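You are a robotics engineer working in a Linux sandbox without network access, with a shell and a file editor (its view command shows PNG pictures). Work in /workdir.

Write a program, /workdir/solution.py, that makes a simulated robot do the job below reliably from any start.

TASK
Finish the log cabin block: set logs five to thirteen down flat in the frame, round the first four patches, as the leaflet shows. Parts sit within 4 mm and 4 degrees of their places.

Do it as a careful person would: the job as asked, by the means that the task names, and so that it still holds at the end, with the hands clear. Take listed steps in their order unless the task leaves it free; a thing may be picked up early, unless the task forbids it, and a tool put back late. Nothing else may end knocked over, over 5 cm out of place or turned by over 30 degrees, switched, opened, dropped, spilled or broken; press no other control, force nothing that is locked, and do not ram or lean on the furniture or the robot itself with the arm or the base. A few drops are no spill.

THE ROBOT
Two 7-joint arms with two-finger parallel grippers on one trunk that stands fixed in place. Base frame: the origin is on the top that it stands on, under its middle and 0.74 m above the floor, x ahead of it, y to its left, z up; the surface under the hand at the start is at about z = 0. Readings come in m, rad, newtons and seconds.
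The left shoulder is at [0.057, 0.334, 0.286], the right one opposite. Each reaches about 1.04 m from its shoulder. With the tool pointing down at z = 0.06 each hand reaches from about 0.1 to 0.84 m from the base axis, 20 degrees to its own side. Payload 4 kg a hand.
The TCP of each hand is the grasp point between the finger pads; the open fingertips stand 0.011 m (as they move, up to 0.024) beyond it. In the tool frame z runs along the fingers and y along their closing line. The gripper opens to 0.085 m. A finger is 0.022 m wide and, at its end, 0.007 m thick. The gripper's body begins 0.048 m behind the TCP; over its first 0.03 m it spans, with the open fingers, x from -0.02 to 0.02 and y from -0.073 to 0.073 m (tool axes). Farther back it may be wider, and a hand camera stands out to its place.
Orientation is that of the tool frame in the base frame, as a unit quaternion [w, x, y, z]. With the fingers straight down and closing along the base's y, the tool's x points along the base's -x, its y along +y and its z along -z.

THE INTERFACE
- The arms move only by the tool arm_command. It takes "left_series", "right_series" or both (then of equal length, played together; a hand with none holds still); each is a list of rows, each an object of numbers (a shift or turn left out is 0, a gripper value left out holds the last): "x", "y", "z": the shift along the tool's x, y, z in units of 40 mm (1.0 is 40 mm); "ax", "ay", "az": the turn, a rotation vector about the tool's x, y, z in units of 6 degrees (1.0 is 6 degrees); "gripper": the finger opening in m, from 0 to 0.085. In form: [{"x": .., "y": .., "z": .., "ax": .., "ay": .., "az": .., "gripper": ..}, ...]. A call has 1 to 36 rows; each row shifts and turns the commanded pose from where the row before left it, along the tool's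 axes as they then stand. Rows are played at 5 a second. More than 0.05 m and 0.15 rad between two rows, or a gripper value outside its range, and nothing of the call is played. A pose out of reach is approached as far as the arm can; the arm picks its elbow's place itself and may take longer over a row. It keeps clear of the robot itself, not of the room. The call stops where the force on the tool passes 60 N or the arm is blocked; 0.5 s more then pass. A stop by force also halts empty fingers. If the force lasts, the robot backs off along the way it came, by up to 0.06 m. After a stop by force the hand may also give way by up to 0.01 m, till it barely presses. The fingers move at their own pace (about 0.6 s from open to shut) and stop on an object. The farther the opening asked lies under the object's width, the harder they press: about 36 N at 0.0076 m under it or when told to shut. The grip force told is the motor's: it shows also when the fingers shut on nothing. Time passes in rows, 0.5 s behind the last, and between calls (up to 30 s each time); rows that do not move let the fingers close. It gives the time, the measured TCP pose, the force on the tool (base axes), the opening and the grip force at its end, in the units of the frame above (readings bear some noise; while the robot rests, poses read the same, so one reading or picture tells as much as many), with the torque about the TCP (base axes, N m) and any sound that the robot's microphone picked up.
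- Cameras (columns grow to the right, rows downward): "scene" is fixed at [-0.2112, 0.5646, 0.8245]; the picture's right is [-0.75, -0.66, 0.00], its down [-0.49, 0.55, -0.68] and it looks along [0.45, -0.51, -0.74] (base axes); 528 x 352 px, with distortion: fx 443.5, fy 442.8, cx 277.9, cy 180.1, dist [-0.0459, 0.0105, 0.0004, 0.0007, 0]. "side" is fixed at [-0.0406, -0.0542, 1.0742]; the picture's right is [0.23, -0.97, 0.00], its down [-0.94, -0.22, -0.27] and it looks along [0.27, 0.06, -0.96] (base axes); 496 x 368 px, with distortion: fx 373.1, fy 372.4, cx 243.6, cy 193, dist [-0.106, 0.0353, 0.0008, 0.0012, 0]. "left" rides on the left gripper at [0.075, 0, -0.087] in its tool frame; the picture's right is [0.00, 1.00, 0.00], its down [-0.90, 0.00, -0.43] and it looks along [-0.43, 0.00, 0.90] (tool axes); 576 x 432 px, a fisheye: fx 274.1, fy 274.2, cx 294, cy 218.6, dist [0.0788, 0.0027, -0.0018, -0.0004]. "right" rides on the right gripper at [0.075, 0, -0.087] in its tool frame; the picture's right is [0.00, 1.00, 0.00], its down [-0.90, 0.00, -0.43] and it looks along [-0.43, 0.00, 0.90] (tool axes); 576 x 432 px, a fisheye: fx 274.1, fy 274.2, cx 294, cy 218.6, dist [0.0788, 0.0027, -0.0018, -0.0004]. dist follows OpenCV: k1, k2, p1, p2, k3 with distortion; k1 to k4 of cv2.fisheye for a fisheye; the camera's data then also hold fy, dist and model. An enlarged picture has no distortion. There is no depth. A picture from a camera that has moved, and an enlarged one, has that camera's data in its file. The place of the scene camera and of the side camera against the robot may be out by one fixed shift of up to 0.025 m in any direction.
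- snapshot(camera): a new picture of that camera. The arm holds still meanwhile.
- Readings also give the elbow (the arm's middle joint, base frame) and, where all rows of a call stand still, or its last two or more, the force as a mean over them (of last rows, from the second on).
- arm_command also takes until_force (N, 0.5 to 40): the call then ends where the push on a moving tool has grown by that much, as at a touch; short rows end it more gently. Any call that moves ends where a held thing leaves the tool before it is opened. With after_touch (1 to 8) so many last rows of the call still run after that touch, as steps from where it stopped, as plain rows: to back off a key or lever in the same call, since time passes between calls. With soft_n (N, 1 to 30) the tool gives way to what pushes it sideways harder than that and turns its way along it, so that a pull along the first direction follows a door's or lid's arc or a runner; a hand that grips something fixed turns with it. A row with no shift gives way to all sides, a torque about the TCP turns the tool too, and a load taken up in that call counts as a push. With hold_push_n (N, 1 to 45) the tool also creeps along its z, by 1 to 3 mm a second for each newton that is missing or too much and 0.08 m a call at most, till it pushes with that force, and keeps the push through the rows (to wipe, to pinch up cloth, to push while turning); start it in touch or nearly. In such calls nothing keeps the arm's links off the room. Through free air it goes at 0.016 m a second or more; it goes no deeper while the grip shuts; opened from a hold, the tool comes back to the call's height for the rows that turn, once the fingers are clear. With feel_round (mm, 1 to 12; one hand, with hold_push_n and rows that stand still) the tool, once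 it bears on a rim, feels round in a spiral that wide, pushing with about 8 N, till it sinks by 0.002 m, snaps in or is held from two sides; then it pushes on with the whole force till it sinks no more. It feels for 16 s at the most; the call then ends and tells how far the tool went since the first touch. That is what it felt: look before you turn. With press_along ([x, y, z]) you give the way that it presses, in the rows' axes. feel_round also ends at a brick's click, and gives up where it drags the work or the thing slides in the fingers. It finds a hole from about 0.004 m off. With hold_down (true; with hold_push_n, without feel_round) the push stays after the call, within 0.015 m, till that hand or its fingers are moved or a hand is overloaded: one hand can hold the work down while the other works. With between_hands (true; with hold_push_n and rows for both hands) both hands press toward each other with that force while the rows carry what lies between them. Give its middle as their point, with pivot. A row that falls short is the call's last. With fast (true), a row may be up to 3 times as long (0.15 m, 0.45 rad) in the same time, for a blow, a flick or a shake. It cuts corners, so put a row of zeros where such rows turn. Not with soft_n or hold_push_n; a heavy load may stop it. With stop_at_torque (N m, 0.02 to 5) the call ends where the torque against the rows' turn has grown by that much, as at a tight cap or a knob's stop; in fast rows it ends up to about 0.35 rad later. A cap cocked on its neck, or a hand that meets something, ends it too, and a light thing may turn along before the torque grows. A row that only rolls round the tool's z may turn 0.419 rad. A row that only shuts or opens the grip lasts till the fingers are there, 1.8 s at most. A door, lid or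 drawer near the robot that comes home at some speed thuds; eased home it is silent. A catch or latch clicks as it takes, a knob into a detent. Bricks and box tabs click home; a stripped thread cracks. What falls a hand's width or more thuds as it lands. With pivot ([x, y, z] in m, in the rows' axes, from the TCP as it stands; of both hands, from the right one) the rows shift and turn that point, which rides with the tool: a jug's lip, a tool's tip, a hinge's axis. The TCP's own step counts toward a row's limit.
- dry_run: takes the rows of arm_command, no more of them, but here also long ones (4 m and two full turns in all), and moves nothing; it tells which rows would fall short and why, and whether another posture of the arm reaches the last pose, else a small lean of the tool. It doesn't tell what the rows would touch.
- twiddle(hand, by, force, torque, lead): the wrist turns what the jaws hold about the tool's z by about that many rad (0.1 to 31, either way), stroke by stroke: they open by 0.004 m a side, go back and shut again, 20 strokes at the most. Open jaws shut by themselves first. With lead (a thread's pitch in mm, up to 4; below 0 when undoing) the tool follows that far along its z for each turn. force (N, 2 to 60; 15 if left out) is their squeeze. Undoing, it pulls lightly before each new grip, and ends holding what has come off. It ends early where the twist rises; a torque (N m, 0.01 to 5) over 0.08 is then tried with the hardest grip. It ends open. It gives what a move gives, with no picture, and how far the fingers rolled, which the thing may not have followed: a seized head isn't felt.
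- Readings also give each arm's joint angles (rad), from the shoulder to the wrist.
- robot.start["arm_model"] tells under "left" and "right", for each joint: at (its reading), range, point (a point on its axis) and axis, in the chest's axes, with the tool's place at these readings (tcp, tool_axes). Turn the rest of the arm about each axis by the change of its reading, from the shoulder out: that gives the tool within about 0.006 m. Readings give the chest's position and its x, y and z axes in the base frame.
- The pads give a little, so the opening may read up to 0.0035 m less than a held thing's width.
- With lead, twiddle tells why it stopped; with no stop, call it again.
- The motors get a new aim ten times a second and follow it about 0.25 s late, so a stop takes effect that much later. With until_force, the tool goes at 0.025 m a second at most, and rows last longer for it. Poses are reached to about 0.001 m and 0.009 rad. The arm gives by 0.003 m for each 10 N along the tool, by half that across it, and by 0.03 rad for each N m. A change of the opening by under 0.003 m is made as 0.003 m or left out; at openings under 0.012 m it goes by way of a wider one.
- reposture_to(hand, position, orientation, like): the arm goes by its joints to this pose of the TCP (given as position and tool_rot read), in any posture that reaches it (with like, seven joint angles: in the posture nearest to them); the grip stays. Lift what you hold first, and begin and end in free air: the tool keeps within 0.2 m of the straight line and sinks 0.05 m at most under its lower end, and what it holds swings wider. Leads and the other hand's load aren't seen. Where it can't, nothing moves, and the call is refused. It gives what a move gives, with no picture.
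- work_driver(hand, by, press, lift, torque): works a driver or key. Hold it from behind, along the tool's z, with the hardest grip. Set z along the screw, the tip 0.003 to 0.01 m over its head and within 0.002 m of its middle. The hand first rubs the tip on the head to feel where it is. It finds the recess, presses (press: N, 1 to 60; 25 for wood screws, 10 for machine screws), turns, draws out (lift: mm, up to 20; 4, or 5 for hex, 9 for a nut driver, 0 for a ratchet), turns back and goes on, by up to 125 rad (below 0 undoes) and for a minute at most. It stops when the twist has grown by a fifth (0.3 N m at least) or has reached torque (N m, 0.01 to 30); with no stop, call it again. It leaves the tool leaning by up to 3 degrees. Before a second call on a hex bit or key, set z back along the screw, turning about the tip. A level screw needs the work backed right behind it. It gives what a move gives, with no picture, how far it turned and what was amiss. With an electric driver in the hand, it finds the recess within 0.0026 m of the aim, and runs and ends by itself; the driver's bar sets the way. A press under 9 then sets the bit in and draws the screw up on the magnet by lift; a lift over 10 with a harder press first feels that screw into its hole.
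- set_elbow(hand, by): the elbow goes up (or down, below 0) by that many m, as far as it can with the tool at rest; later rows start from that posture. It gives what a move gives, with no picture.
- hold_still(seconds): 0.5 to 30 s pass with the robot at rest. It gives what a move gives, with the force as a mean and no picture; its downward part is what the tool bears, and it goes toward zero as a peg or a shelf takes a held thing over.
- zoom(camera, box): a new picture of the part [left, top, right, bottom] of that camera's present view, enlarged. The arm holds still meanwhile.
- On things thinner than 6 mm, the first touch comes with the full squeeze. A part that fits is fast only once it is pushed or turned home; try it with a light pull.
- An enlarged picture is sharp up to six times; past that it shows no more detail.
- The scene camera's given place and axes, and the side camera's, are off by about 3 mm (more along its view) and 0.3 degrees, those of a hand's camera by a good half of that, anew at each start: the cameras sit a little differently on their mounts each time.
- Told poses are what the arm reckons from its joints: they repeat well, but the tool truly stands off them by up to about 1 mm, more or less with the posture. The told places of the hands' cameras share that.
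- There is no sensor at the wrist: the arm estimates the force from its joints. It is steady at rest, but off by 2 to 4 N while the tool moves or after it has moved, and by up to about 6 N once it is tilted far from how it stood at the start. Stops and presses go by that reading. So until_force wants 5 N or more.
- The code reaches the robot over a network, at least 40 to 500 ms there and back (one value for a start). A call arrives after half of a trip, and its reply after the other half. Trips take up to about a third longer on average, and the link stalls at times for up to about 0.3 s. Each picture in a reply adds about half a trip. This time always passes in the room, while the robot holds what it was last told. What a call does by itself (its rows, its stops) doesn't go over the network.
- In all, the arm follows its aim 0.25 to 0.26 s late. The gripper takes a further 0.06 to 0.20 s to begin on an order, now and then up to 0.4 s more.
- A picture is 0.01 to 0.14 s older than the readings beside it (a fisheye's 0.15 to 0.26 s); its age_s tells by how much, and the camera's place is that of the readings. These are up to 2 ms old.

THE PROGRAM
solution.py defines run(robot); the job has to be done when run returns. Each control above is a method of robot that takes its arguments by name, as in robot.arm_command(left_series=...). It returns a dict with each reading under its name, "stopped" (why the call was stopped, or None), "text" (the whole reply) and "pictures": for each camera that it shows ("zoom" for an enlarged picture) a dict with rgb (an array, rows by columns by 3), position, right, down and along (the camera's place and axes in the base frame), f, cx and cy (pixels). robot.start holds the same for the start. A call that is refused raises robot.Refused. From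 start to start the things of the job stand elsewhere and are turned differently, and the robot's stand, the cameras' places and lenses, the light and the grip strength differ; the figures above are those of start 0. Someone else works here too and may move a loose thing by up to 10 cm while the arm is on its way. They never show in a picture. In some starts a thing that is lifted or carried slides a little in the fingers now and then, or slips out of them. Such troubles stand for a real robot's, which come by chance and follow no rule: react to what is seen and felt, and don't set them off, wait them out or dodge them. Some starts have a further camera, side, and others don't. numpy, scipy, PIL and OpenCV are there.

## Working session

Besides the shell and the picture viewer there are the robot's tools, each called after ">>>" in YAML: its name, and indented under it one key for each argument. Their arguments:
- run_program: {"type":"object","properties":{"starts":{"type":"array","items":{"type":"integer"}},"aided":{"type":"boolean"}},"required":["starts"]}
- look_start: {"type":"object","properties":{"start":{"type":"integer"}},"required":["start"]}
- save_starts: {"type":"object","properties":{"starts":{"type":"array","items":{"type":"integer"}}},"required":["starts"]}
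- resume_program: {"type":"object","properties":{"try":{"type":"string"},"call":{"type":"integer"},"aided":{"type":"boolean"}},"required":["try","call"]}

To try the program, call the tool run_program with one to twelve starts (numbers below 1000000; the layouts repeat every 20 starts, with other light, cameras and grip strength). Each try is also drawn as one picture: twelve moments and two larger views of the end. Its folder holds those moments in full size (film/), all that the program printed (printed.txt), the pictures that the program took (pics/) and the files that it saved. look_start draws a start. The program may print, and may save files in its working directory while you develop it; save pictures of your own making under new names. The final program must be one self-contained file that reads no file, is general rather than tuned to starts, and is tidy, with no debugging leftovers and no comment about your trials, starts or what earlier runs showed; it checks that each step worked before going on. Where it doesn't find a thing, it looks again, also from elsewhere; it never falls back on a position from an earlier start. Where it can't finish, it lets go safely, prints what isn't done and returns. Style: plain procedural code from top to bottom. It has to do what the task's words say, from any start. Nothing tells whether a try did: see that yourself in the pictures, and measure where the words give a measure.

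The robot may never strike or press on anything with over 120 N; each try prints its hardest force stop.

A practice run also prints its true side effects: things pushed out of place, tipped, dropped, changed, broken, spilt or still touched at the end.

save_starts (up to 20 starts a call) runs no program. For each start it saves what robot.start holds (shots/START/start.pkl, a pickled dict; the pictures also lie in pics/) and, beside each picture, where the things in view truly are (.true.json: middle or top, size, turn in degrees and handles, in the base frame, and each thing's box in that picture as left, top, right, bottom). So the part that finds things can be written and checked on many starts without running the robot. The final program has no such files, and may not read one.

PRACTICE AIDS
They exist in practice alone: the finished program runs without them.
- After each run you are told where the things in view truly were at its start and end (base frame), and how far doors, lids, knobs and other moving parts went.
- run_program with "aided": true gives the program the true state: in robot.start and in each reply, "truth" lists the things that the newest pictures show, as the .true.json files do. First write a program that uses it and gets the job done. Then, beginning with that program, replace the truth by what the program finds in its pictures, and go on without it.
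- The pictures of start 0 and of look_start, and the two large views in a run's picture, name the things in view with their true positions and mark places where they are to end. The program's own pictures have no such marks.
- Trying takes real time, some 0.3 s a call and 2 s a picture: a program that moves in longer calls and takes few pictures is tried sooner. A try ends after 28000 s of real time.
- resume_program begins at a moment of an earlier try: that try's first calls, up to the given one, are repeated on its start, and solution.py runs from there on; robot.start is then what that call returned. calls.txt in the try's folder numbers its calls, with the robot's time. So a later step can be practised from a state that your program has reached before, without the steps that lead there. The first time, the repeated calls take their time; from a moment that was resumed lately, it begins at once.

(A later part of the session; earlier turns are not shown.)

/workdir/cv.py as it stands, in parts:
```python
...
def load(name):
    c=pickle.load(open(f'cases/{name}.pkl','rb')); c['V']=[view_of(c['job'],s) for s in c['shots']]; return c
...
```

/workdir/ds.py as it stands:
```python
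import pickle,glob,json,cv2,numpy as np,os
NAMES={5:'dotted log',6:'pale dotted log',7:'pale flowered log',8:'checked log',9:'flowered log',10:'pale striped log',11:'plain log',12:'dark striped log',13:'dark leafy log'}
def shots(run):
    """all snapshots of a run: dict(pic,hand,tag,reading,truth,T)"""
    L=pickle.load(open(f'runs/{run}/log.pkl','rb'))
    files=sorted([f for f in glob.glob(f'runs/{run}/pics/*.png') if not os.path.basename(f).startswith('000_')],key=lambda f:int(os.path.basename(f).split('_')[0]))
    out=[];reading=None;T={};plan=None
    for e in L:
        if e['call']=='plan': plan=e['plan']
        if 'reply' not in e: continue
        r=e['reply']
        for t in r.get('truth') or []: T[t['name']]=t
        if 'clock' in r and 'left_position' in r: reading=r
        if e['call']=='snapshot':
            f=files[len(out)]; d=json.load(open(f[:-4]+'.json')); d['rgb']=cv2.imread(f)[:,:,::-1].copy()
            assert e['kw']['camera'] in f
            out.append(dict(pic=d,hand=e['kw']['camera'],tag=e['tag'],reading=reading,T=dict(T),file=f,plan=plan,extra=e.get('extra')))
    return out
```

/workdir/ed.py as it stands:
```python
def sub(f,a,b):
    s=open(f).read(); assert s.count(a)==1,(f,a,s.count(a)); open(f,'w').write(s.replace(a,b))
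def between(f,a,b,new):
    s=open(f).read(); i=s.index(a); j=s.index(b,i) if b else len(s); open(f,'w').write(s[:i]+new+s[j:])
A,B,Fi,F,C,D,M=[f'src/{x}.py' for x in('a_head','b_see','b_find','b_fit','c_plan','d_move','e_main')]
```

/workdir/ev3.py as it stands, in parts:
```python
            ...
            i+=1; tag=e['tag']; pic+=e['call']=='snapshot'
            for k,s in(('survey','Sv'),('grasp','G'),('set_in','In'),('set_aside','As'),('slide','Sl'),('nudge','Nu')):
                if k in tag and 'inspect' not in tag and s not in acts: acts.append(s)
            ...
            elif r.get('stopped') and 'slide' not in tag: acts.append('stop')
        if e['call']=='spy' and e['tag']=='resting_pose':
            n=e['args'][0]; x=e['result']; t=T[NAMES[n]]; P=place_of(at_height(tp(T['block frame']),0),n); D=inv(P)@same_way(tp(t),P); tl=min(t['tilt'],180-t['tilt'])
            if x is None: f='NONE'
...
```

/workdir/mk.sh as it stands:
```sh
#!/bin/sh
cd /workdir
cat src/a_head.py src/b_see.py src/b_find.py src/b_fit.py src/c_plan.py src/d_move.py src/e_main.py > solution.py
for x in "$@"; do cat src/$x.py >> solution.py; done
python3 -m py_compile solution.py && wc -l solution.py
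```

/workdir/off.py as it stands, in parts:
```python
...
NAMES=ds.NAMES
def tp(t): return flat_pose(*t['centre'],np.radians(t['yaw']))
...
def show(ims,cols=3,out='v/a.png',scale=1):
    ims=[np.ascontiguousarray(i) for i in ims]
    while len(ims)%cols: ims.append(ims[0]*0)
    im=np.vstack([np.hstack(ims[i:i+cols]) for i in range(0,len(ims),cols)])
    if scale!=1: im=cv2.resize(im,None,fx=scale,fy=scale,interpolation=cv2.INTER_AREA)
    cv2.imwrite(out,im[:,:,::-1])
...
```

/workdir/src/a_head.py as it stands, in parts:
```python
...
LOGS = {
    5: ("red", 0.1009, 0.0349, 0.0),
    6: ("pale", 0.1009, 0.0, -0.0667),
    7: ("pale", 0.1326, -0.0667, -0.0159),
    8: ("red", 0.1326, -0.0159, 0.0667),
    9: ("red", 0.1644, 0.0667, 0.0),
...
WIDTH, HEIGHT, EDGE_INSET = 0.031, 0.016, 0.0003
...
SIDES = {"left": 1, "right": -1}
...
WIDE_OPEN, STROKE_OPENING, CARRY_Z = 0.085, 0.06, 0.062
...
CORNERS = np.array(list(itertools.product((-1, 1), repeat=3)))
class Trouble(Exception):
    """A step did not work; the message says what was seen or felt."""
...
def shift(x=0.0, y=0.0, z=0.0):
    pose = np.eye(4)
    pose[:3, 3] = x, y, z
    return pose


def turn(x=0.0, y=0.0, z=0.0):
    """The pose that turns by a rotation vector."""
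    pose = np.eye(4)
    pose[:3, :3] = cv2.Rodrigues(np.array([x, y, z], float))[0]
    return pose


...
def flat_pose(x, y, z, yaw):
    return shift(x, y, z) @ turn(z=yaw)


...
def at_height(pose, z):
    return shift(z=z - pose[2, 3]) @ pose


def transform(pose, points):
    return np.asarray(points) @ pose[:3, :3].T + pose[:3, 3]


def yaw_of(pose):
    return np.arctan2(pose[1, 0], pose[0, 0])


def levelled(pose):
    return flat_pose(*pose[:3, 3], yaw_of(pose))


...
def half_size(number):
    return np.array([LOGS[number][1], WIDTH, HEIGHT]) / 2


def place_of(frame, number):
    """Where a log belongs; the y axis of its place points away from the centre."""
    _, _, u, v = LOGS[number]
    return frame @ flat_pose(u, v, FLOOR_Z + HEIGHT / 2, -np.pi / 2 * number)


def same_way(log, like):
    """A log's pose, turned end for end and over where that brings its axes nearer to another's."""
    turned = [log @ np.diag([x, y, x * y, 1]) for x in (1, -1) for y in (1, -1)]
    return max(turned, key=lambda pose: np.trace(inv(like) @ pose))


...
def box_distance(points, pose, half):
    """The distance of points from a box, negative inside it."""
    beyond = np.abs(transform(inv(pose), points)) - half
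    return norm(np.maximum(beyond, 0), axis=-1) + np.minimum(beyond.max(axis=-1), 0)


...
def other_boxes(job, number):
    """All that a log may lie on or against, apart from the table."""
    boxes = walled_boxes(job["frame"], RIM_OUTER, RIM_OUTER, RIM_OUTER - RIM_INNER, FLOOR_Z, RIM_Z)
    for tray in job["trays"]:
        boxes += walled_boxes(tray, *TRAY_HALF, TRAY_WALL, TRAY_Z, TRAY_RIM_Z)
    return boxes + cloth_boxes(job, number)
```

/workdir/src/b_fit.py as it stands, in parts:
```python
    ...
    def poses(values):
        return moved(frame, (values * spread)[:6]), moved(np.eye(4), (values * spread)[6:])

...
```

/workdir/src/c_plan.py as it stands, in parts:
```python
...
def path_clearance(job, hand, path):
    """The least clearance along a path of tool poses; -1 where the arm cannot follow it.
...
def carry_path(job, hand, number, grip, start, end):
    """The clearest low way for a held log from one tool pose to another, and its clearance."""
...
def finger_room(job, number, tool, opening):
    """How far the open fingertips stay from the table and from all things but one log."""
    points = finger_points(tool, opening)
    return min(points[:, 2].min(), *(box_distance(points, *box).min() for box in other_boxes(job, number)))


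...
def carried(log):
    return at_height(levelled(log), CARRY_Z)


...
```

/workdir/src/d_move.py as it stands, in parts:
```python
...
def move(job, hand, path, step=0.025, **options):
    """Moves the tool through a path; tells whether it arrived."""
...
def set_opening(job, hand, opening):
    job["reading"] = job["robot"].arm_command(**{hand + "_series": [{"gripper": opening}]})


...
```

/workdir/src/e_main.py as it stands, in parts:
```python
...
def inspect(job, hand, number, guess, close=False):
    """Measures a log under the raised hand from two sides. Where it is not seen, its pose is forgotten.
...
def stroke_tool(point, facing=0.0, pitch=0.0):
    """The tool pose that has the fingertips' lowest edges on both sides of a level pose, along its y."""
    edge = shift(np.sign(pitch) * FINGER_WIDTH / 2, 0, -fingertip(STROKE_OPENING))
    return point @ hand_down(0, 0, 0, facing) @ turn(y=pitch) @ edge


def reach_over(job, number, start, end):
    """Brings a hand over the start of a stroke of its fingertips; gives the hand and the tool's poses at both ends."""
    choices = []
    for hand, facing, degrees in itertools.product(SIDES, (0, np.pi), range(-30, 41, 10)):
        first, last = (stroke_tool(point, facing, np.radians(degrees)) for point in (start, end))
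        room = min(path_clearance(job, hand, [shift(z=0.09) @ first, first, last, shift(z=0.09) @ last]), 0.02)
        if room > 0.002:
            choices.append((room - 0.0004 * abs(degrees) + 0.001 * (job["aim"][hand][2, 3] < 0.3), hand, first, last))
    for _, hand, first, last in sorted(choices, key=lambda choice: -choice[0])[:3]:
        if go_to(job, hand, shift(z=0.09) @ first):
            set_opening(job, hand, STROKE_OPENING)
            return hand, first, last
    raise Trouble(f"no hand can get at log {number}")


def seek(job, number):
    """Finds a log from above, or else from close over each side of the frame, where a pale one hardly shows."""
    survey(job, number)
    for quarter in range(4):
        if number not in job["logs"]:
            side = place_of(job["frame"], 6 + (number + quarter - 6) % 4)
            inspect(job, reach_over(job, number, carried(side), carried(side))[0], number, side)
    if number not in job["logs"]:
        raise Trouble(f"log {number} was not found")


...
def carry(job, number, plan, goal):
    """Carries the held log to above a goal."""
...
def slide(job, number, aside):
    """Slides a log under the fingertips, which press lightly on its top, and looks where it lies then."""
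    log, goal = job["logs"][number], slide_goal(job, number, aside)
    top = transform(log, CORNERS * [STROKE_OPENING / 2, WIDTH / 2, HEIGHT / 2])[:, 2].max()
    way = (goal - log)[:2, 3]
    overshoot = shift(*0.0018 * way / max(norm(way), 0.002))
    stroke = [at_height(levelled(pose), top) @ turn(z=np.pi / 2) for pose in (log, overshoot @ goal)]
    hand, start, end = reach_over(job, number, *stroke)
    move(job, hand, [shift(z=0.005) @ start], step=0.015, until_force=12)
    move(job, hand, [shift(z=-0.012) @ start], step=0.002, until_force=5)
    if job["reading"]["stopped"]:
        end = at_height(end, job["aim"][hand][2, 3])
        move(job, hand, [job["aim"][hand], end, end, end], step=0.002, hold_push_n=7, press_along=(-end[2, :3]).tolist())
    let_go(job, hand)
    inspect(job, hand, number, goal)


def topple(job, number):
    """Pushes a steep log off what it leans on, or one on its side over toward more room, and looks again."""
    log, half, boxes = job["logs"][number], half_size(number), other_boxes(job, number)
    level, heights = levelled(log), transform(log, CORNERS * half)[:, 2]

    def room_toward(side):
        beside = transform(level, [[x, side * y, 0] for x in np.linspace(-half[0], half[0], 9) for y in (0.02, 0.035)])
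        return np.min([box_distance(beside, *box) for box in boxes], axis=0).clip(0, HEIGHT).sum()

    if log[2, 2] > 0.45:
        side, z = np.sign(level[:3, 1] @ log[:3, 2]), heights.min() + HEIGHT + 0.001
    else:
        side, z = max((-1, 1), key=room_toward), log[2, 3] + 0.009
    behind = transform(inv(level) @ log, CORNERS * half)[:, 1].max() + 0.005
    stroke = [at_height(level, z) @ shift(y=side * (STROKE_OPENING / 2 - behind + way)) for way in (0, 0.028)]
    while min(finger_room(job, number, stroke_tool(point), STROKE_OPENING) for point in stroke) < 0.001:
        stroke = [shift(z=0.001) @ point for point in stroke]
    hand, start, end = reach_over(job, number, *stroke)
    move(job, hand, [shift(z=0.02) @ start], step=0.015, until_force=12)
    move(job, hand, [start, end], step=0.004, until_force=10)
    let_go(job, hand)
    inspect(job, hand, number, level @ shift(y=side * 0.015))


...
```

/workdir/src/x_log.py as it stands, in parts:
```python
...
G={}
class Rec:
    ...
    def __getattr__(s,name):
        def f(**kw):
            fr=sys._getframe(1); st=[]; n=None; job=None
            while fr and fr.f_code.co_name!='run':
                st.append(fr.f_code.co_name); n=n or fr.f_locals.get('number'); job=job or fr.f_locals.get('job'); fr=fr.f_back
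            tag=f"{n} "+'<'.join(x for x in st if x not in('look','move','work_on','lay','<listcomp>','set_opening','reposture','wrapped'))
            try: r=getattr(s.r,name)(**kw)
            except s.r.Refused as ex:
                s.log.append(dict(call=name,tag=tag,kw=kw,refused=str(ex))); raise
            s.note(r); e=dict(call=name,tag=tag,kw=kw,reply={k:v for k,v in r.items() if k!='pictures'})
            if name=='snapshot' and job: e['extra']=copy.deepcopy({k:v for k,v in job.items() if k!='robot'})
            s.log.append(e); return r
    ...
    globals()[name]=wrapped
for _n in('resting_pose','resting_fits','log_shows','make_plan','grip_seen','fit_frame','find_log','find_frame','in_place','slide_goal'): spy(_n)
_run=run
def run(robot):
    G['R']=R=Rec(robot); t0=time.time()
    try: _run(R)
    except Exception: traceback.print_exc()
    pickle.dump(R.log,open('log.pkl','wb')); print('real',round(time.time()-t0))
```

```bash
cd /workdir && cat > e4.py <<'E'
from ed import *
between(M,"def reach_over","    for _, hand, first, last in sorted",'''def reach_over(job, number, *strokes):
    """Brings a hand over the start of a stroke of its fingertips, the first one that it can make.

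    A stroke is a list of level poses. Gives the hand and the tool's poses at both ends.
    """
    choices = []
    for (rank, stroke), hand, facing, degrees in itertools.product(
            enumerate(strokes), SIDES, (0, np.pi), range(-30, 41, 10)):
        first, last = (stroke_tool(point, facing, np.radians(degrees)) for point in (stroke[0], stroke[-1]))
        room = path_clearance(job, hand, [shift(z=0.09) @ first, first, last, shift(z=0.09) @ last])
        if room > 0.002:
            at_hand = job["aim"][hand][2, 3] < 0.3
            choices.append((rank + 0.0004 * abs(degrees) - min(room, 0.02) - 0.001 * at_hand, hand, first, last))
''')
sub(M,"key=lambda choice: -choice[0])[:3]","key=lambda choice: choice[0])[:3]")
sub(M,"reach_over(job, number, carried(side), carried(side))","reach_over(job, number, [carried(side)])")
sub(M,'''for pose in (log, overshoot @ goal)]
    hand, start, end = reach_over(job, number, *stroke)''','''for pose in (log, overshoot @ goal)]
    hand, start, end = reach_over(job, number, stroke)''')
between(M,"def topple","    move(job, hand, [shift(z=0.02) @ start]",'''def topple(job, number):
    """Pushes a steep log off what it leans on, or one on its side over toward more room, and looks again."""
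    log, half, boxes = job["logs"][number], half_size(number), other_boxes(job, number)
    level = levelled(log)
    corners = transform(inv(level) @ log, CORNERS * half)

    def room_toward(side):
        beside = transform(level, [[x, side * y, 0] for x in np.linspace(-half[0], half[0], 9) for y in (0.02, 0.035)])
        return np.min([box_distance(beside, *box) for box in boxes], axis=0).clip(0, HEIGHT).sum()

    def stroke_toward(side, z):
        first = STROKE_OPENING / 2 - corners[:, 1].max() - 0.005
        stroke = [level @ shift(0, side * y, z) for y in (first, first + 0.028)]
        while min(finger_room(job, number, stroke_tool(point), STROKE_OPENING) for point in stroke) < 0.001:
            stroke = [shift(z=0.001) @ point for point in stroke]
        return stroke

    if log[2, 2] > 0.45:
        strokes = [stroke_toward(np.sign(level[:3, 1] @ log[:3, 2]), corners[:, 2].min() + HEIGHT + 0.001)]
    else:
        strokes = [stroke_toward(side, 0.008) for side in sorted((-1, 1), key=room_toward, reverse=True)]
    hand, start, end = reach_over(job, number, *strokes)
''')
sub(M,"inspect(job, hand, number, level @ shift(y=side * 0.015))","inspect(job, hand, number, shift(*(end - start)[:3, 3] / 2) @ level)")
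sub('src/x_log.py',"('resting_pose','resting_fits','log_shows','make_plan','grip_seen','fit_frame','find_log','find_frame','in_place','slide_goal')","('resting_pose','log_is_there','plan_transfer','grip_seen','fit_frame','find_log','find_frame','in_place','slide_goal')")
sub('src/x_log.py',"            try: r=getattr","            if time.time()-G['t0']>G.get('limit',3000): raise RuntimeError('harness time limit')\n            try: r=getattr")
sub('src/x_log.py',"t0=time.time()\n","G['t0']=t0=time.time()\n")
sub('src/x_log.py',"except Exception: traceback.print_exc()","except RuntimeError as ex: print(ex)\n    except Exception: traceback.print_exc()")
E
python3 e4.py && cat > src/x_drop.py <<'E'


# test harness: the first carry of each log ends in a drop somewhere in or near the frame
_line_up=line_up; DONE=set()
def line_up(job, number, plan):
    if number in DONE: return _line_up(job, number, plan)
    DONE.add(number); R=job['robot']; hand=plan['hand']
    rng=np.random.default_rng([SEED,number,int(abs(R.start['left_position'][1])*1e4),int(abs(R.start['right_joint angles'][0])*1e3)])
    place=place_of(job['frame'],number); kind=rng.choice(KINDS); u=lambda a:rng.uniform(-a,a)
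    if kind=='none': return _line_up(job, number, plan)
    def held(): return job['aim'][hand]@inv(plan['grip'])
    def bring(log):
        t=log@plan['grip']
        if path_clearance(job,hand,[t])>0.005: return move(job,hand,[t],until_force=10)
    if kind.startswith('tray'):
        bring(held()@flat_pose(u(.015),u(.02),0,u(.15)))
    else:
        for _ in range(30):
            if kind=='near': goal=place@flat_pose(u(.008),u(.008),0,u(.06))
            if kind=='lean': goal=place@flat_pose(u(.02),-0.008+u(.005),0,u(.05))
            if kind=='mid': goal=place@flat_pose(u(.03),u(.03),0,u(.3))
            if kind=='far': goal=place@flat_pose(u(.08),u(.1),0,u(.8))
            if kind=='side': goal=place@flat_pose(u(.03),u(.025)+.01,0,u(.15))
            if carry_path(job,hand,number,plan['grip'],job['aim'][hand],carried(goal)@plan['end_for_end']@plan['grip'])[1]>0.01: break
        carry(job,number,plan,goal)
    level=held()
    if kind.endswith('side'):
        s=rng.choice([-1,1]); any(bring(shift(z=0.012)@level@turn(x=k*s*a)) for a in(1.0,0.85,0.7) for k in(1,-1))
    set_opening(job,hand,0.06); move(job,hand,[shift(z=0.03)@job['aim'][hand]]); set_opening(job,hand,0.02)
    bring(shift(u(.025),u(.025),0.03)@level@turn(z=u(.15))) or bring(shift(z=0.03)@level)
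    raise Trouble(f'D{number}{kind}')
SEED=2; KINDS=['lean','lean','mid','far','side','side','tray','trayside','trayside']
E
./mk.sh x_drop x_log
```

```text
1421 solution.py
```

>>> run_program:
  starts: [54,57]
  aided: true

```text
start 54: the program ran to its end; ended at 2295 s after 1072 calls; force stops 0; side effects: none; picture: runs/014_start54/film.png
truly, at the start (base frame, m): block frame middle [0.368, -0.07, 0.017], turned -95.0 degrees; pale flowered log middle [0.11, 0.037, 0.008], turned 108.0 degrees; dark striped log middle [0.287, 0.224, 0.016], turned -91.0 degrees; dotted log middle [0.349, 0.216, 0.016], turned -89.0 degrees; pale striped log middle [0.411, 0.224, 0.016], turned -92.0 degrees; checked log middle [0.473, 0.216, 0.016], turned -89.0 degrees; flowered log middle [0.256, -0.37, 0.016], turned -92.0 degrees; pale dotted log middle [0.319, -0.366, 0.016], turned -95.0 degrees; dark leafy log middle [0.38, -0.378, 0.016], turned -93.0 degrees; plain log middle [0.442, -0.374, 0.016], turned -96.0 degrees; log cabin leaflet middle [0.63, -0.076, 0.133], turned -91.0 degrees; teal log tray middle [0.349, -0.372, 0.006], turned -94.0 degrees; blue log tray middle [0.349, 0.22, 0.006], turned -90.0 degrees
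truly, at the end (base frame, m): block frame middle [0.367, -0.07, 0.017], turned -95.0 degrees; pale flowered log middle [0.359, -0.002, 0.026], turned 174.0 degrees; dark striped log middle [0.466, -0.071, 0.026], turned -95.0 degrees; dotted log middle [0.365, -0.104, 0.026], turned 175.0 degrees; pale striped log middle [0.27, -0.063, 0.026], turned -96.0 degrees; checked log middle [0.436, -0.062, 0.026], turned -95.0 degrees; flowered log middle [0.361, -0.137, 0.026], turned -6.0 degrees; pale dotted log middle [0.302, -0.063, 0.026], turned -95.0 degrees; dark leafy log middle [0.38, -0.378, 0.016], turned -93.0 degrees; plain log middle [0.361, 0.029, 0.026], turned -6.0 degrees; log cabin leaflet middle [0.63, -0.076, 0.133], turned -91.0 degrees; teal log tray middle [0.349, -0.372, 0.006], turned -94.0 degrees; blue log tray middle [0.349, 0.22, 0.006], turned -90.0 degrees
D5mid
D6mid
D7side
D8side
D9tray
D10tray
D11trayside
D12lean
harness time limit
real 3000

start 57: the program ran to its end; ended at 1171 s after 483 calls; force stops 0; side effects: none; picture: runs/014_start57/film.png
truly, at the start (base frame, m): block frame middle [0.349, -0.043, 0.017], turned -89.0 degrees; pale flowered log middle [0.164, 0.182, 0.008], turned 78.0 degrees; dark striped log middle [0.287, 0.295, 0.016], turned -90.0 degrees; dotted log middle [0.349, 0.288, 0.016], turned -89.0 degrees; pale striped log middle [0.434, 0.255, 0.016], turned 102.0 degrees; checked log middle [0.236, 0.267, 0.016], turned -93.0 degrees; flowered log middle [0.245, -0.338, 0.016], turned -102.0 degrees; pale dotted log middle [0.307, -0.344, 0.016], turned -104.0 degrees; dark leafy log middle [0.366, -0.367, 0.016], turned -103.0 degrees; plain log middle [0.428, -0.373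, 0.016], turned -105.0 degrees; log cabin leaflet middle [0.629, -0.03, 0.133], turned -90.0 degrees; teal log tray middle [0.337, -0.356, 0.006], turned -103.0 degrees; blue log tray middle [0.349, 0.292, 0.006], turned -89.0 degrees
truly, at the end (base frame, m): block frame middle [0.349, -0.043, 0.017], turned -89.0 degrees; pale flowered log middle [0.331, 0.023, 0.026], turned 1.0 degrees; dark striped log middle [0.287, 0.295, 0.016], turned -90.0 degrees; dotted log middle [0.351, -0.08, 0.026], turned -180.0 degrees; pale striped log middle [0.434, 0.255, 0.016], turned 102.0 degrees; checked log middle [0.515, -0.011, 0.008], turned -90.0 degrees; flowered log middle [0.245, -0.338, 0.016], turned -102.0 degrees; pale dotted log middle [0.282, -0.044, 0.026], turned -88.0 degrees; dark leafy log middle [0.366, -0.367, 0.016], turned -103.0 degrees; plain log middle [0.428, -0.373, 0.016], turned -105.0 degrees
D5side
D6trayside
log 7 was moved
D7far
D8far
no hand can take log 8 where it lies
no hand can take log 8 where it lies
no hand can take log 8 where it lies
no hand can take log 8 where it lies
no hand can take log 8 where it lies
no hand can take log 8 where it lies
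no hand can take log 8 where it lies
no hand can take log 8 where it lies
no hand can take log 8 where it lies
no hand can take log 8 where it lies
no hand can take log 8 where it lies
no hand can take log 8 where it lies
no hand can take log 8 where it lies
no hand can take log 8 where it lies
no hand can take log 8 where it lies
no hand can take log 8 where it lies
no hand can take log 8 where it lies
no hand can take log 8 where it lies
no hand can take log 8 where it lies
no hand can take log 8 where it lies
no hand can take log 8 where it lies
no hand can take log 8 where it lies
no hand can take log 8 where it lies
no hand can take log 8 where it lies
no hand can take log 8 where it lies
no hand can take log 8 where it lies
no hand can take log 8 where it lies
no hand can take log 8 where it lies
no hand can take log 8 where it lies
no hand can take log 8 where it lies
no hand can take log 8 where it lies
no hand can take log 8 where it lies
no hand can take log 8 where it lies
no hand can take log 8 where it lies
no hand can take log 8 where it lies
no hand can take log 8 where it lies
no hand can take log 8 where it lies
no hand can take log 8 where it lies
no hand can take log 8 where it lies
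no hand can take log 8 where it lies
no hand can take log 8 where it lies
no hand can take log 8 where it lies
no hand can take log 8 where it lies
no hand can take log 8 where it lies
no hand can take log 8 where it lies
no hand can take log 8 where it lies
no hand can take log 8 where it lies
Stopped: log 8 did not get into its place. Not laid: logs [8, 9, 10, 11, 12, 13].
real 1774
```

```bash
cd /workdir && python3 - <<'E'
from ed import *
f='ev3.py'
sub(f,"('nudge','Nu')","('topple','To'),('seek','Sk')")
sub(f,"""        if e['call']=='spy' and e['tag']=='resting_pose':
            n=e['args'][0]; x=e['result'];""","""        if e['call']=='spy' and e['tag']=='log_is_there' and 'grasp' not in tag:
            n=e['args'][0]; x=e['args'][1] if e['result'] else None;""")
E
LIM=9 python3 ev3.py 014
```

```text
014_start54
  5 Sv+Sk+G>[80p16]-2,16,0 y-17 | G+In>[117p23]-2,0,0 y-0 
  6 Sv+Sk+G>[153p30]-13,-29,16 y10 | G+In>[190p37]0,1,0 y-0 
  7 Sv+Sk+G>[227p44]-30,9,0 y3 | G+In>[264p51]0,0,0 y-1 
  8 Sv+Sk+G>[301p58]-24,18,0 y-7 | G+In>[338p65]2,1,0 y-1 
  9 Sv+Sk+G>[373p72]88,235,-10 y90 | G+In>[405p78]3,4,0 y-3 | Sl>[429p82]1,-0,0 y-1 
  10 Sv+Sk+G>[464p89]292,-108,-10 y11 | G+In>[494p95]-1,4,9 y-1 T34 FIT2/1/t14 | >[503p97]-1,4,9 y-1 T34 FIT4/1/t18 | >[512p99]-1,4,9 y-1 T34 FIT2/2/t31 | To+stop>[524p101]-1,3,9 y-2 T34 | To>[536p103]-1,4,8 y-1 T41 FIT3/1/t26 | To+stop>[548p105]-1,3,8 y-1 T38 FIT1/1/t26 | To+stop>[560p107]0,4,8 y-1 T36 FIT2/1/t30 | To+stop>[572p109]0,3,8 y-1 T38 FIT1/1/t31 ...
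  11 Sv+Sk+G>[995p182]114,-403,-10 y88 | G+In>[1028p188]1,-0,0 y-1 
  12 Sv+Sk+G>[1064p195]9,0,6 y-1 T34 
014_start57
  5 Sv+Sk+G>[80p16]-14,4,0 y-3 | Sl>[106p20]-1,2,0 y-1 
  6 Sv+Sk+G>[142p27]-300,-15,-10 y-17 | G+In>[172p33]0,0,0 y1 
  7 Sv+Sk>[184p36]-165,161,-18 y77 FIT2/0/t0 | G>[197p39]-247,116,-18 y78 FIT2/0/t0 | >[201p40]-247,116,-18 y78 FIT2/0/t0 | G>[225p44]46,100,2 y43 T12 | G+In>[260p51]-1,-0,0 y-0 FIT3/1/t0 
  8 Sv+Sk+G>[296p58]-13,100,-18 y-1 
```

```bash
cd /workdir && LIM=90 python3 ev3.py 014_start54 10 | tr '|' '\n' | cut -c1-90 | tail -n +9; python3 ev.py 014_start54 | tail -12
```

```text
 To+stop>[560p107]0,4,8 y-1 T36 FIT2/1/t30 
 To+stop>[572p109]0,3,8 y-1 T38 FIT1/1/t31 
 To+stop>[584p111]0,3,8 y-1 T38 FIT1/1/t30 
 To+stop>[596p113]1,3,8 y-1 T36 FIT2/1/t31 
 To+stop>[608p115]1,2,8 y-2 T35 
 To+stop>[620p117]2,3,8 y-1 T35 
 To+stop>[632p119]1,3,7 y-1 T35 FIT2/0/t14 
 >[641p121]1,3,7 y-1 T35 FIT1/1/t30 
 To+stop>[653p123]2,3,7 y-1 T35 FIT2/1/t30 
 To+stop>[665p125]2,3,7 y-1 T36 FIT1/1/t30 
 To+stop>[677p127]3,1,7 y-1 T36 FIT1/1/t32 
 To+stop>[689p129]3,2,7 y-1 T36 FIT2/0/t14 
 >[698p131]3,2,7 y-1 T36 FIT3/0/t17 
 To+stop>[719p135]4,1,7 y-1 T36 FIT1/1/t31 
 To+stop>[731p137]5,1,7 y-1 T36 FIT1/1/t31 
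 To+stop>[743p139]7,2,7 y-1 T36 FIT1/1/t31 
 To+stop>[755p141]7,2,7 y-1 T35 FIT3/1/t33 
 To+stop>[767p143]7,2,7 y-1 T35 FIT3/1/t30 
 To+stop>[779p145]8,2,7 y-1 T34 
 To+stop>[791p147]8,2,7 y-1 T34 FIT2/1/t30 
 To+stop>[803p149]8,2,7 y-1 T34 
 To+stop>[815p151]7,2,7 y-1 T34 FIT1/1/t30 
 To+stop>[827p153]8,2,7 y-1 T34 
 To+stop>[839p155]8,2,7 y-1 T34 FIT1/1/t30 
 To+stop>[851p157]9,2,7 y-1 T34 FIT1/1/t29 
 To+stop>[863p159]8,2,7 y-1 T33 FIT2/1/t31 
 To+stop>[875p161]8,2,7 y-1 T33 
 To+stop>[887p163]9,2,7 y-1 T32 
 To+stop>[899p165]9,2,7 y-1 T31 
 To+stop>[911p167]9,2,7 y-1 T31 
 To+stop>[923p169]9,1,6 y-1 T32 
 To+stop>[935p171]10,-1,0 y-1 
 Sl>[959p175]-1,-1,0 y-1 
     10 topple:stopped in row 13 (left hand): the for
     10 topple:stopped in row 13 (left hand): the for
     10 topple:stopped in row 13 (left hand): the for
     10 topple:stopped in row 12 (left hand): the for
     10 topple:stopped in row 13 (left hand): the for
     10 topple:stopped in row 13 (left hand): the for
     10 topple:stopped in row 13 (left hand): the for
     10 topple:stopped in row 14 (left hand): the for
     10 slide:stopped in row 5 (left hand): the forc
     11 carry<line_up<line_up<transfer: reach
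     12 topple:stopped in row 12 (left hand): the for
     > D5mid | D6mid | D7side | D8side | D9tray | D10tray | D11trayside | D12lean | harness time limit
```

```bash
cd /workdir && cat > t33.py <<'E'
from off import *
run,a,b,n=sys.argv[1],*map(int,sys.argv[2:5]); i=0; T={}
for e in pickle.load(open(f'runs/{run}/log.pkl','rb')):
    if e['call']=='spy':
        if a<=i<=b and e['tag']=='plan_transfer' and e['result']: r=e['result']; print('   plan',r['hand'],'grip',r['grip'][:3,3]*1e3,'pitch',round(np.degrees(np.arccos(-r['grip'][2,2]))),r['opening'],round(r['fingers'],4))
        if a<=i<=b and e['tag']=='grip_seen': print('   seen',e['result'][:3,3]*1e3)
        continue
    i+=1; r=e.get('reply') or {}
    for t in r.get('truth') or []: T[t['name']]=t
    if a<=i<=b and r:
        P=place_of(at_height(tp(T['block frame']),0),n); t=T[NAMES[n]]; D=inv(P)@same_way(tp(t),P)
        if e['call']=='snapshot': print(i,'   true',D[:3,3]*1e3,round(np.degrees(yaw_of(D))),t['tilt'])
        elif e['call']=='arm_command':
            h='left' if 'left_series' in e['kw'] else 'right'
            print(i,e['tag'][:28],len(e['kw'][h+'_series']),transform(inv(P),r[h+'_position'])*1e3,'F',P[:3,:3].T@r[h+'_force'],r[h+'_width'],(r['stopped'] or '')[:60])
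E
python3 t33.py 014_start54 386 405 9; python3 t33.py 014_start54 464 524 10 | grep -v inspect
```

```text
387    true [ 90.11 234.3   36.  ] 89 1
   seen [23.41  0.   21.03]
388 9 carry<line_up<line_up<tran 12 [ 40.9  141.56  58.7 ] F [-0.04 -1.81 -0.2 ] 0.0308 
390 9 carry<line_up<line_up<tran 12 [23.97  0.14 55.9 ] F [ 0.36 -1.78 -0.7 ] 0.0308 
393    true [ 4.21 -0.08 37.  ] -1 5
   seen [23.41  0.   21.03]
394 9 set_in<transfer 1 [23.73  5.14 45.6 ] F [-0.51 -2.15 -1.3 ] 0.0308 
395 9 set_in<transfer 6 [23.77  0.13 33.7 ] F [ 0.49 -0.96  0.2 ] 0.0308 
396 9 set_in<transfer 1 [23.77  0.03 33.6 ] F [ 0.24 -1.59 -0.3 ] 0.0337 
397 9 set_in<transfer 1 [23.77  0.03 33.6 ] F [ 0.22 -1.39 -0.4 ] 0.0428 
398 9 let_go<transfer 4 [ 22.99  -0.14 117.9 ] F [-1.57 -1.54  0.  ] 0.0428 
399 9 inspect<transfer 1 [ 22.77   0.04 117.6 ] F [-1.36 -1.63  0.  ] 0.0852 
400 9 inspect<transfer 2 [ 23.29 -44.89 117.5 ] F [-0.77 -1.57 -0.3 ] 0.0852 
402    true [2.86 3.82 0.  ] -3 0
403 9 inspect<transfer 4 [ 24.    45.62 117.5 ] F [ 1.51 -2.38 -0.8 ] 0.0852 
405    true [2.86 3.82 0.  ] -3 0
   plan left grip [ 0.   -0.   18.58] pitch 0 0.043 -0.0065
464    true [ 291.95 -107.99  -10.  ] 11 0
   plan left grip [-0.    0.   18.58] pitch 0 0.043 0.003
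465 10 go_to<approach 3 [ 292.3  -108.56   98.5 ] F [ 0.91 -0.12 -0.2 ] 0.0852 
466 10 approach 1 [ 292.18 -108.37   98.2 ] F [ 0.81 -0.13  0.1 ] 0.0435 
468    true [ 291.95 -107.99  -10.  ] 11 0
469 10 grasp<transfer 1 [ 292.18 -108.37   98.2 ] F [ 0.61 -0.05  0.1 ] 0.0435 
470 10 grasp<transfer 1 [ 292.18 -108.37   98.2 ] F [0.6  0.05 0.  ] 0.0435 
471 10 grasp<transfer 3 [ 292.42 -107.65   33.  ] F [ 0.49 -0.96  0.4 ] 0.0435 
473    true [ 291.95 -107.99  -10.  ] 11 0
474 10 grasp<transfer 6 [ 292.12 -108.88    8.3 ] F [-0.48  0.86 -0.5 ] 0.0435 
475 10 grasp<transfer 1 [ 292.12 -108.78    8.2 ] F [-0.74  0.44 -0.1 ] 0.0308 
476 10 grasp<transfer 5 [ 292.28 -108.36   54.8 ] F [ 0.42  0.94 -0.1 ] 0.0308 
478    true [ 291.95 -107.99   36.  ] 11 0
   seen [-0.    0.   18.58]
479 10 carry<line_up<line_up<tra 10 [143.14 -86.88  54.1 ] F [ 0.38  1.34 -2.2 ] 0.0308 
480 10 carry<line_up<line_up<tra 12 [ 1.47  0.71 54.4 ] F [ 2.46  1.72 -0.5 ] 0.0308 
482    true [ 1.33  1.09 36.  ] 0 0
   seen [-0.    0.   18.58]
483 10 set_in<transfer 1 [ 0.49  5.04 43.8 ] F [2.27 0.4  0.1 ] 0.0308 
484 10 set_in<transfer 6 [-0.97  0.99 33.9 ] F [2.53 3.23 4.  ] 0.0308 
485 10 set_in<transfer 1 [-0.77  1.01 34.  ] F [ 3.13  0.98 -0.3 ] 0.0337 
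486 10 set_in<transfer 1 [-0.77  1.01 33.9 ] F [ 3.03  0.97 -0.2 ] 0.0428 
487 10 let_go<transfer 4 [ -0.12  -0.64 117.7 ] F [-0.59  1.05 -1.6 ] 0.0428 
491    true [-0.92  3.91  9.  ] -1 34
494    true [-0.92  3.91  9.  ] -1 34
   plan left grip [-0.    0.   18.58] pitch 0 0.043 -0.0075
495 10 go_to<approach 4 [ -0.65  -0.38 115.1 ] F [0.34 1.84 0.1 ] 0.0852 
496 10 approach 1 [ -0.2   -0.85 114.8 ] F [0.24 1.83 0.1 ] 0.0432 
500    true [-0.92  3.91  9.  ] -1 34
503    true [-0.92  3.91  9.  ] -1 34
   plan left grip [-0.    0.   18.58] pitch 0 0.043 -0.0078
504 10 go_to<approach 3 [ -0.25  -2.56 111.8 ] F [ 0.96 -0.62 -1.  ] 0.0852 
505 10 approach 1 [ -0.52  -1.78 111.5 ] F [ 0.84 -0.43 -1.3 ] 0.0435 
509    true [-0.92  3.91  9.  ] -1 34
512    true [-0.92  3.91  9.  ] -1 34
513 10 go_to<reach_over<topple 4 [  1.11  10.51 119.3 ] F [ 0.15  0.62 -0.1 ] 0.0848 
514 10 reach_over<topple 1 [  1.37  11.04 119.3 ] F [-0.27  1.88  0.1 ] 0.06 
515 10 topple 5 [ 1.35 11.23 48.9 ] F [ 1.64  0.75 -2.4 ] 0.0597 
516 10 topple 13 [ 1.65 22.7  33.8 ] F [ 1.95 -0.53 -0.6 ] 0.06 stopped in row 13 (left hand): the force on the tool changed
517 10 let_go<topple 4 [  1.67  22.51 119.5 ] F [-0.59  0.95 -1.9 ] 0.06 
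521    true [-0.83  2.91  9.  ] -2 34
524    true [-0.83  2.91  9.  ] -2 34
```

```bash
cd /workdir && cat > t34.py <<'E'
from off import *
run=sys.argv[1]; S=ds.shots(run); ims=[]
for k in map(int,sys.argv[2:]):
    s=S[k]; T=s['T']; F=at_height(tp(T['block frame']),0); o=[]
    for n in LOGS:
        t=T[NAMES[n]]; P=place_of(F,n); D=inv(P)@same_way(tp(t),P)
        if norm(D[:2,3])<0.12: o.append(f"{n}:{D[0,3]*1e3:.0f},{D[1,3]*1e3:.0f},{D[2,3]*1e3:.0f} y{np.degrees(yaw_of(D)):.0f} T{t['tilt']}")
    print(k,s['tag'][:30],' | '.join(o)); ims.append(s['pic']['rgb'])
show(ims,2)
E
python3 t34.py 014_start54 93 94 95 173
```

```text
93 10 line_up<line_up<transfer 5:-1,-1,0 y-0 T0 | 6:3,7,0 y-8 T0 | 7:-0,1,0 y-2 T0 | 8:2,1,0 y-1 T0 | 9:1,-0,0 y-1 T0 | 10:1,1,36 y-0 T0
94 10 inspect<transfer 5:-1,-1,0 y-0 T0 | 6:2,6,0 y-7 T0 | 7:-0,1,0 y-2 T0 | 8:2,1,0 y-1 T0 | 9:1,1,0 y-1 T0 | 10:-1,4,9 y-1 T34
95 10 inspect<transfer 5:-1,-1,0 y-0 T0 | 6:2,6,0 y-7 T0 | 7:-0,1,0 y-2 T0 | 8:2,1,0 y-1 T0 | 9:1,1,0 y-1 T0 | 10:-1,4,9 y-1 T34
173 10 inspect<approach 5:-2,-1,0 y-0 T0 | 6:1,-0,0 y-0 T0 | 7:1,1,0 y-2 T0 | 8:2,2,0 y-1 T0 | 9:0,1,0 y-1 T0 | 10:10,-1,0 y-1 T0
```

View /workdir/v/a.png

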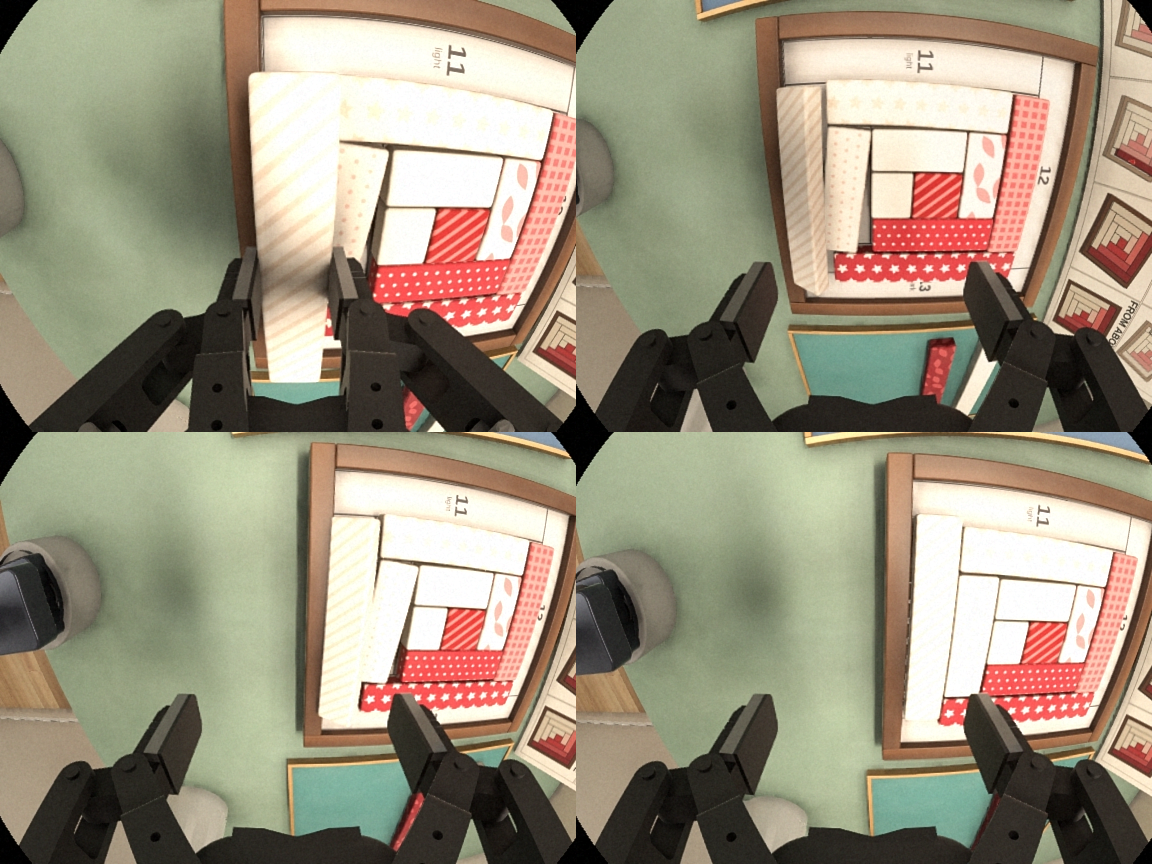

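```bash
cd /workdir && python3 t34.py 014_start54 65 72 76 78 80 82;  python3 t33.py 014_start54 415 424 9 | grep -v inspect
```

```text
65 8 inspect<transfer 5:-0,0,0 y-0 T0 | 6:1,8,0 y-8 T0 | 7:0,0,0 y-1 T0 | 8:2,1,0 y-1 T0
72 9 inspect<transfer 5:-0,0,0 y-0 T0 | 6:1,8,0 y-8 T0 | 7:0,0,0 y-1 T0 | 8:2,1,0 y-1 T0
76 9 line_up<line_up<transfer 5:-0,0,0 y-0 T0 | 6:1,8,0 y-8 T0 | 7:0,0,0 y-1 T0 | 8:2,1,0 y-1 T0 | 9:4,-0,37 y-1 T5
78 9 inspect<transfer 5:-1,-1,0 y-0 T0 | 6:2,8,0 y-8 T0 | 7:0,0,0 y-1 T0 | 8:2,1,0 y-1 T0 | 9:3,4,0 y-3 T0
80 9 inspect<approach 5:-1,-1,0 y-0 T0 | 6:2,8,0 y-8 T0 | 7:0,0,0 y-1 T0 | 8:2,1,0 y-1 T0 | 9:3,4,0 y-3 T0
82 9 inspect<slide 5:-1,-1,0 y-0 T0 | 6:3,7,0 y-8 T0 | 7:-0,1,0 y-2 T0 | 8:2,1,0 y-1 T0 | 9:1,-0,0 y-1 T0
415 9 rise<go_to<reach_over<slid 5 [  7.66  47.7  274.2 ] F [ 1.63 -0.26 -1.4 ] 0.0848 
417 9 go_to<reach_over<slide 5 [  3.19   3.55 116.4 ] F [ 0.68 -2.05  1.5 ] 0.0848 
418 9 reach_over<slide 1 [  3.51   3.37 116.4 ] F [ 0.56 -1.86  0.8 ] 0.06 
419 9 slide 6 [ 3.69  3.59 31.2 ] F [ 0.5   0.04 -1.  ] 0.06 
420 9 slide 9 [ 3.45  4.07 26.7 ] F [ 1.1 -0.  -0.5] 0.06 stopped in row 6 (left hand): the force on the tool changed 
421 9 slide 7 [ 0.49 -0.   26.5 ] F [2.97 0.46 7.5 ] 0.0604 
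422 9 let_go<slide 4 [  0.98  -2.17 113.6 ] F [ 1.46 -0.58 -1.5 ] 0.06 
```

```bash
cd /workdir && python3 t34.py 014_start54 37 42 44 46 51 56 58 60 63 | cut -c1-150; python3 t34.py 014_start54 37 44 >/dev/null; python3 t33.py 014_start54 213 224 7
```

```text
37 6 inspect<transfer 5:-1,0,0 y-0 T0 | 6:0,1,0 y-0 T0
42 7 transfer 5:-1,0,0 y-0 T0 | 6:0,1,0 y-0 T0
44 7 inspect<transfer 5:-1,0,0 y-0 T0 | 6:0,1,0 y-0 T0 | 7:-30,9,0 y3 T0
46 7 inspect<approach 5:-1,0,0 y-0 T0 | 6:0,1,0 y-0 T0 | 7:-30,9,0 y3 T0
51 7 inspect<transfer 5:-1,0,0 y-0 T0 | 6:1,8,0 y-8 T0 | 7:0,0,0 y-1 T0
56 8 transfer 5:-1,0,0 y-0 T0 | 6:1,8,0 y-8 T0 | 7:0,0,0 y-1 T0
58 8 inspect<transfer 5:-1,0,0 y-0 T0 | 6:1,8,0 y-8 T0 | 7:0,0,0 y-1 T0 | 8:-24,18,0 y-7 T0
60 8 inspect<approach 5:-1,0,0 y-0 T0 | 6:1,8,0 y-8 T0 | 7:0,0,0 y-1 T0 | 8:-24,18,0 y-7 T0
63 8 line_up<line_up<transfer 5:-1,0,0 y-0 T0 | 6:1,8,0 y-8 T0 | 7:0,0,0 y-1 T0 | 8:0,-1,36 y-0 T0
213 7 carry<line_up<transfer 9 [-123.99   80.87   57.1 ] F [0.29 0.13 0.3 ] 0.0308 
214 7 carry<line_up<transfer 6 [-49.76  -5.79  55.9 ] F [ 1.2  0.1 -0.7] 0.0308 
215 7 bring<<genexpr><line_up<tr 9 [-51.34  11.14  58.2 ] F [ 1.33 -0.29  1.1 ] 0.0308 
216 7 line_up<transfer 1 [-51.23  11.04  58.  ] F [ 1.51 -0.07  1.2 ] 0.0597 
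217 7 line_up<transfer 2 [-50.59  10.6   88.3 ] F [1.29 0.21 0.  ] 0.0597 
218 7 line_up<transfer 1 [-50.59  10.6   88.3 ] F [ 1.3   0.11 -0.2 ] 0.0196 
219 7 bring<line_up<transfer 9 [-49.98  -2.1   85.9 ] F [-0.14 -0.71 -0.5 ] 0.0196 
220 7 let_go<transfer 2 [-49.94  -2.59 118.4 ] F [-0.45 -0.64  0.4 ] 0.0196 
221 7 inspect<transfer 1 [-49.94  -2.59 118.2 ] F [-0.55 -0.65  0.3 ] 0.0852 
222 7 inspect<transfer 2 [-55.09  42.53 117.9 ] F [ 0.52 -0.26  1.1 ] 0.0852 
224    true [-29.84   8.6    0.  ] 3 0
```

```bash
cd /workdir && python3 t34.py 014_start54 47 48 49 50 | cut -c1-150; python3 t33.py 014_start54 227 258 7 | grep -v inspect
```

```text
47 7 grasp<transfer 5:-1,0,0 y-0 T0 | 6:0,1,0 y-0 T0 | 7:-30,9,0 y3 T0
48 7 transfer 5:-1,0,0 y-0 T0 | 6:4,7,0 y-9 T0 | 7:-30,9,35 y3 T0
49 7 line_up<line_up<transfer 5:-1,0,0 y-0 T0 | 6:4,7,0 y-9 T0 | 7:1,0,35 y-1 T0
50 7 inspect<transfer 5:-1,0,0 y-0 T0 | 6:1,8,0 y-8 T0 | 7:0,0,0 y-1 T0
227    true [-29.84   8.6    0.  ] 3 0
   plan right grip [54.84 -0.   20.25] pitch 40 0.043 0.0024
228 7 go_to<approach 6 [-84.26   6.45 110.3 ] F [ 0.3  -1.18 -0.9 ] 0.0852 
229 7 approach 1 [-84.75   6.31 110.1 ] F [ 0.91 -2.33  0.6 ] 0.0432 
233    true [-29.84   8.6    0.  ] 3 0
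236    true [-29.84   8.6    0.  ] 3 0
237 7 grasp<transfer 2 [-84.91   5.89 109.7 ] F [-0.13 -0.81  0.8 ] 0.0852 
238 7 grasp<transfer 1 [-85.01   5.88 109.8 ] F [-0.32 -0.93  0.8 ] 0.0432 
239 7 grasp<transfer 3 [-84.59   5.72  44.7 ] F [-0.47 -1.55 -0.7 ] 0.0432 
241    true [-29.84   8.6    0.  ] 3 0
242 7 grasp<transfer 8 [-84.96   5.28  20.1 ] F [ 0.14 -0.49  0.3 ] 0.0432 
243 7 grasp<transfer 1 [-84.86   5.29  20.9 ] F [-1.74 -0.75  2.7 ] 0.0308 
244 7 grasp<transfer 4 [-85.03   4.98  55.8 ] F [ 0.39 -1.07  0.  ] 0.0308 
246    true [-29.84   8.6   35.  ] 3 0
   seen [54.84 -0.   20.25]
247 7 carry<line_up<line_up<tran 6 [-69.92   3.19  55.8 ] F [ 1.12 -1.31 -0.9 ] 0.0308 
249 7 carry<line_up<line_up<tran 6 [-55.6    0.12  55.4 ] F [-1.03 -0.79  0.  ] 0.0308 
252    true [ 1.01  0.26 35.  ] -1 0
   seen [54.84 -0.   20.25]
253 7 set_in<transfer 1 [-54.64   5.23  44.9 ] F [ 0.52 -1.36 -0.7 ] 0.0308 
254 7 set_in<transfer 6 [-55.21   0.26  34.  ] F [ 0.55 -1.66 -0.1 ] 0.0308 
255 7 set_in<transfer 1 [-54.37  -0.17  33.8 ] F [ 0.65 -1.65 -0.6 ] 0.0337 
256 7 set_in<transfer 1 [-54.37  -0.17  33.7 ] F [ 0.65 -1.65 -0.6 ] 0.0428 
257 7 let_go<transfer 4 [-55.2    0.16 118.5 ] F [ 1.73 -0.25  0.1 ] 0.0428 
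```

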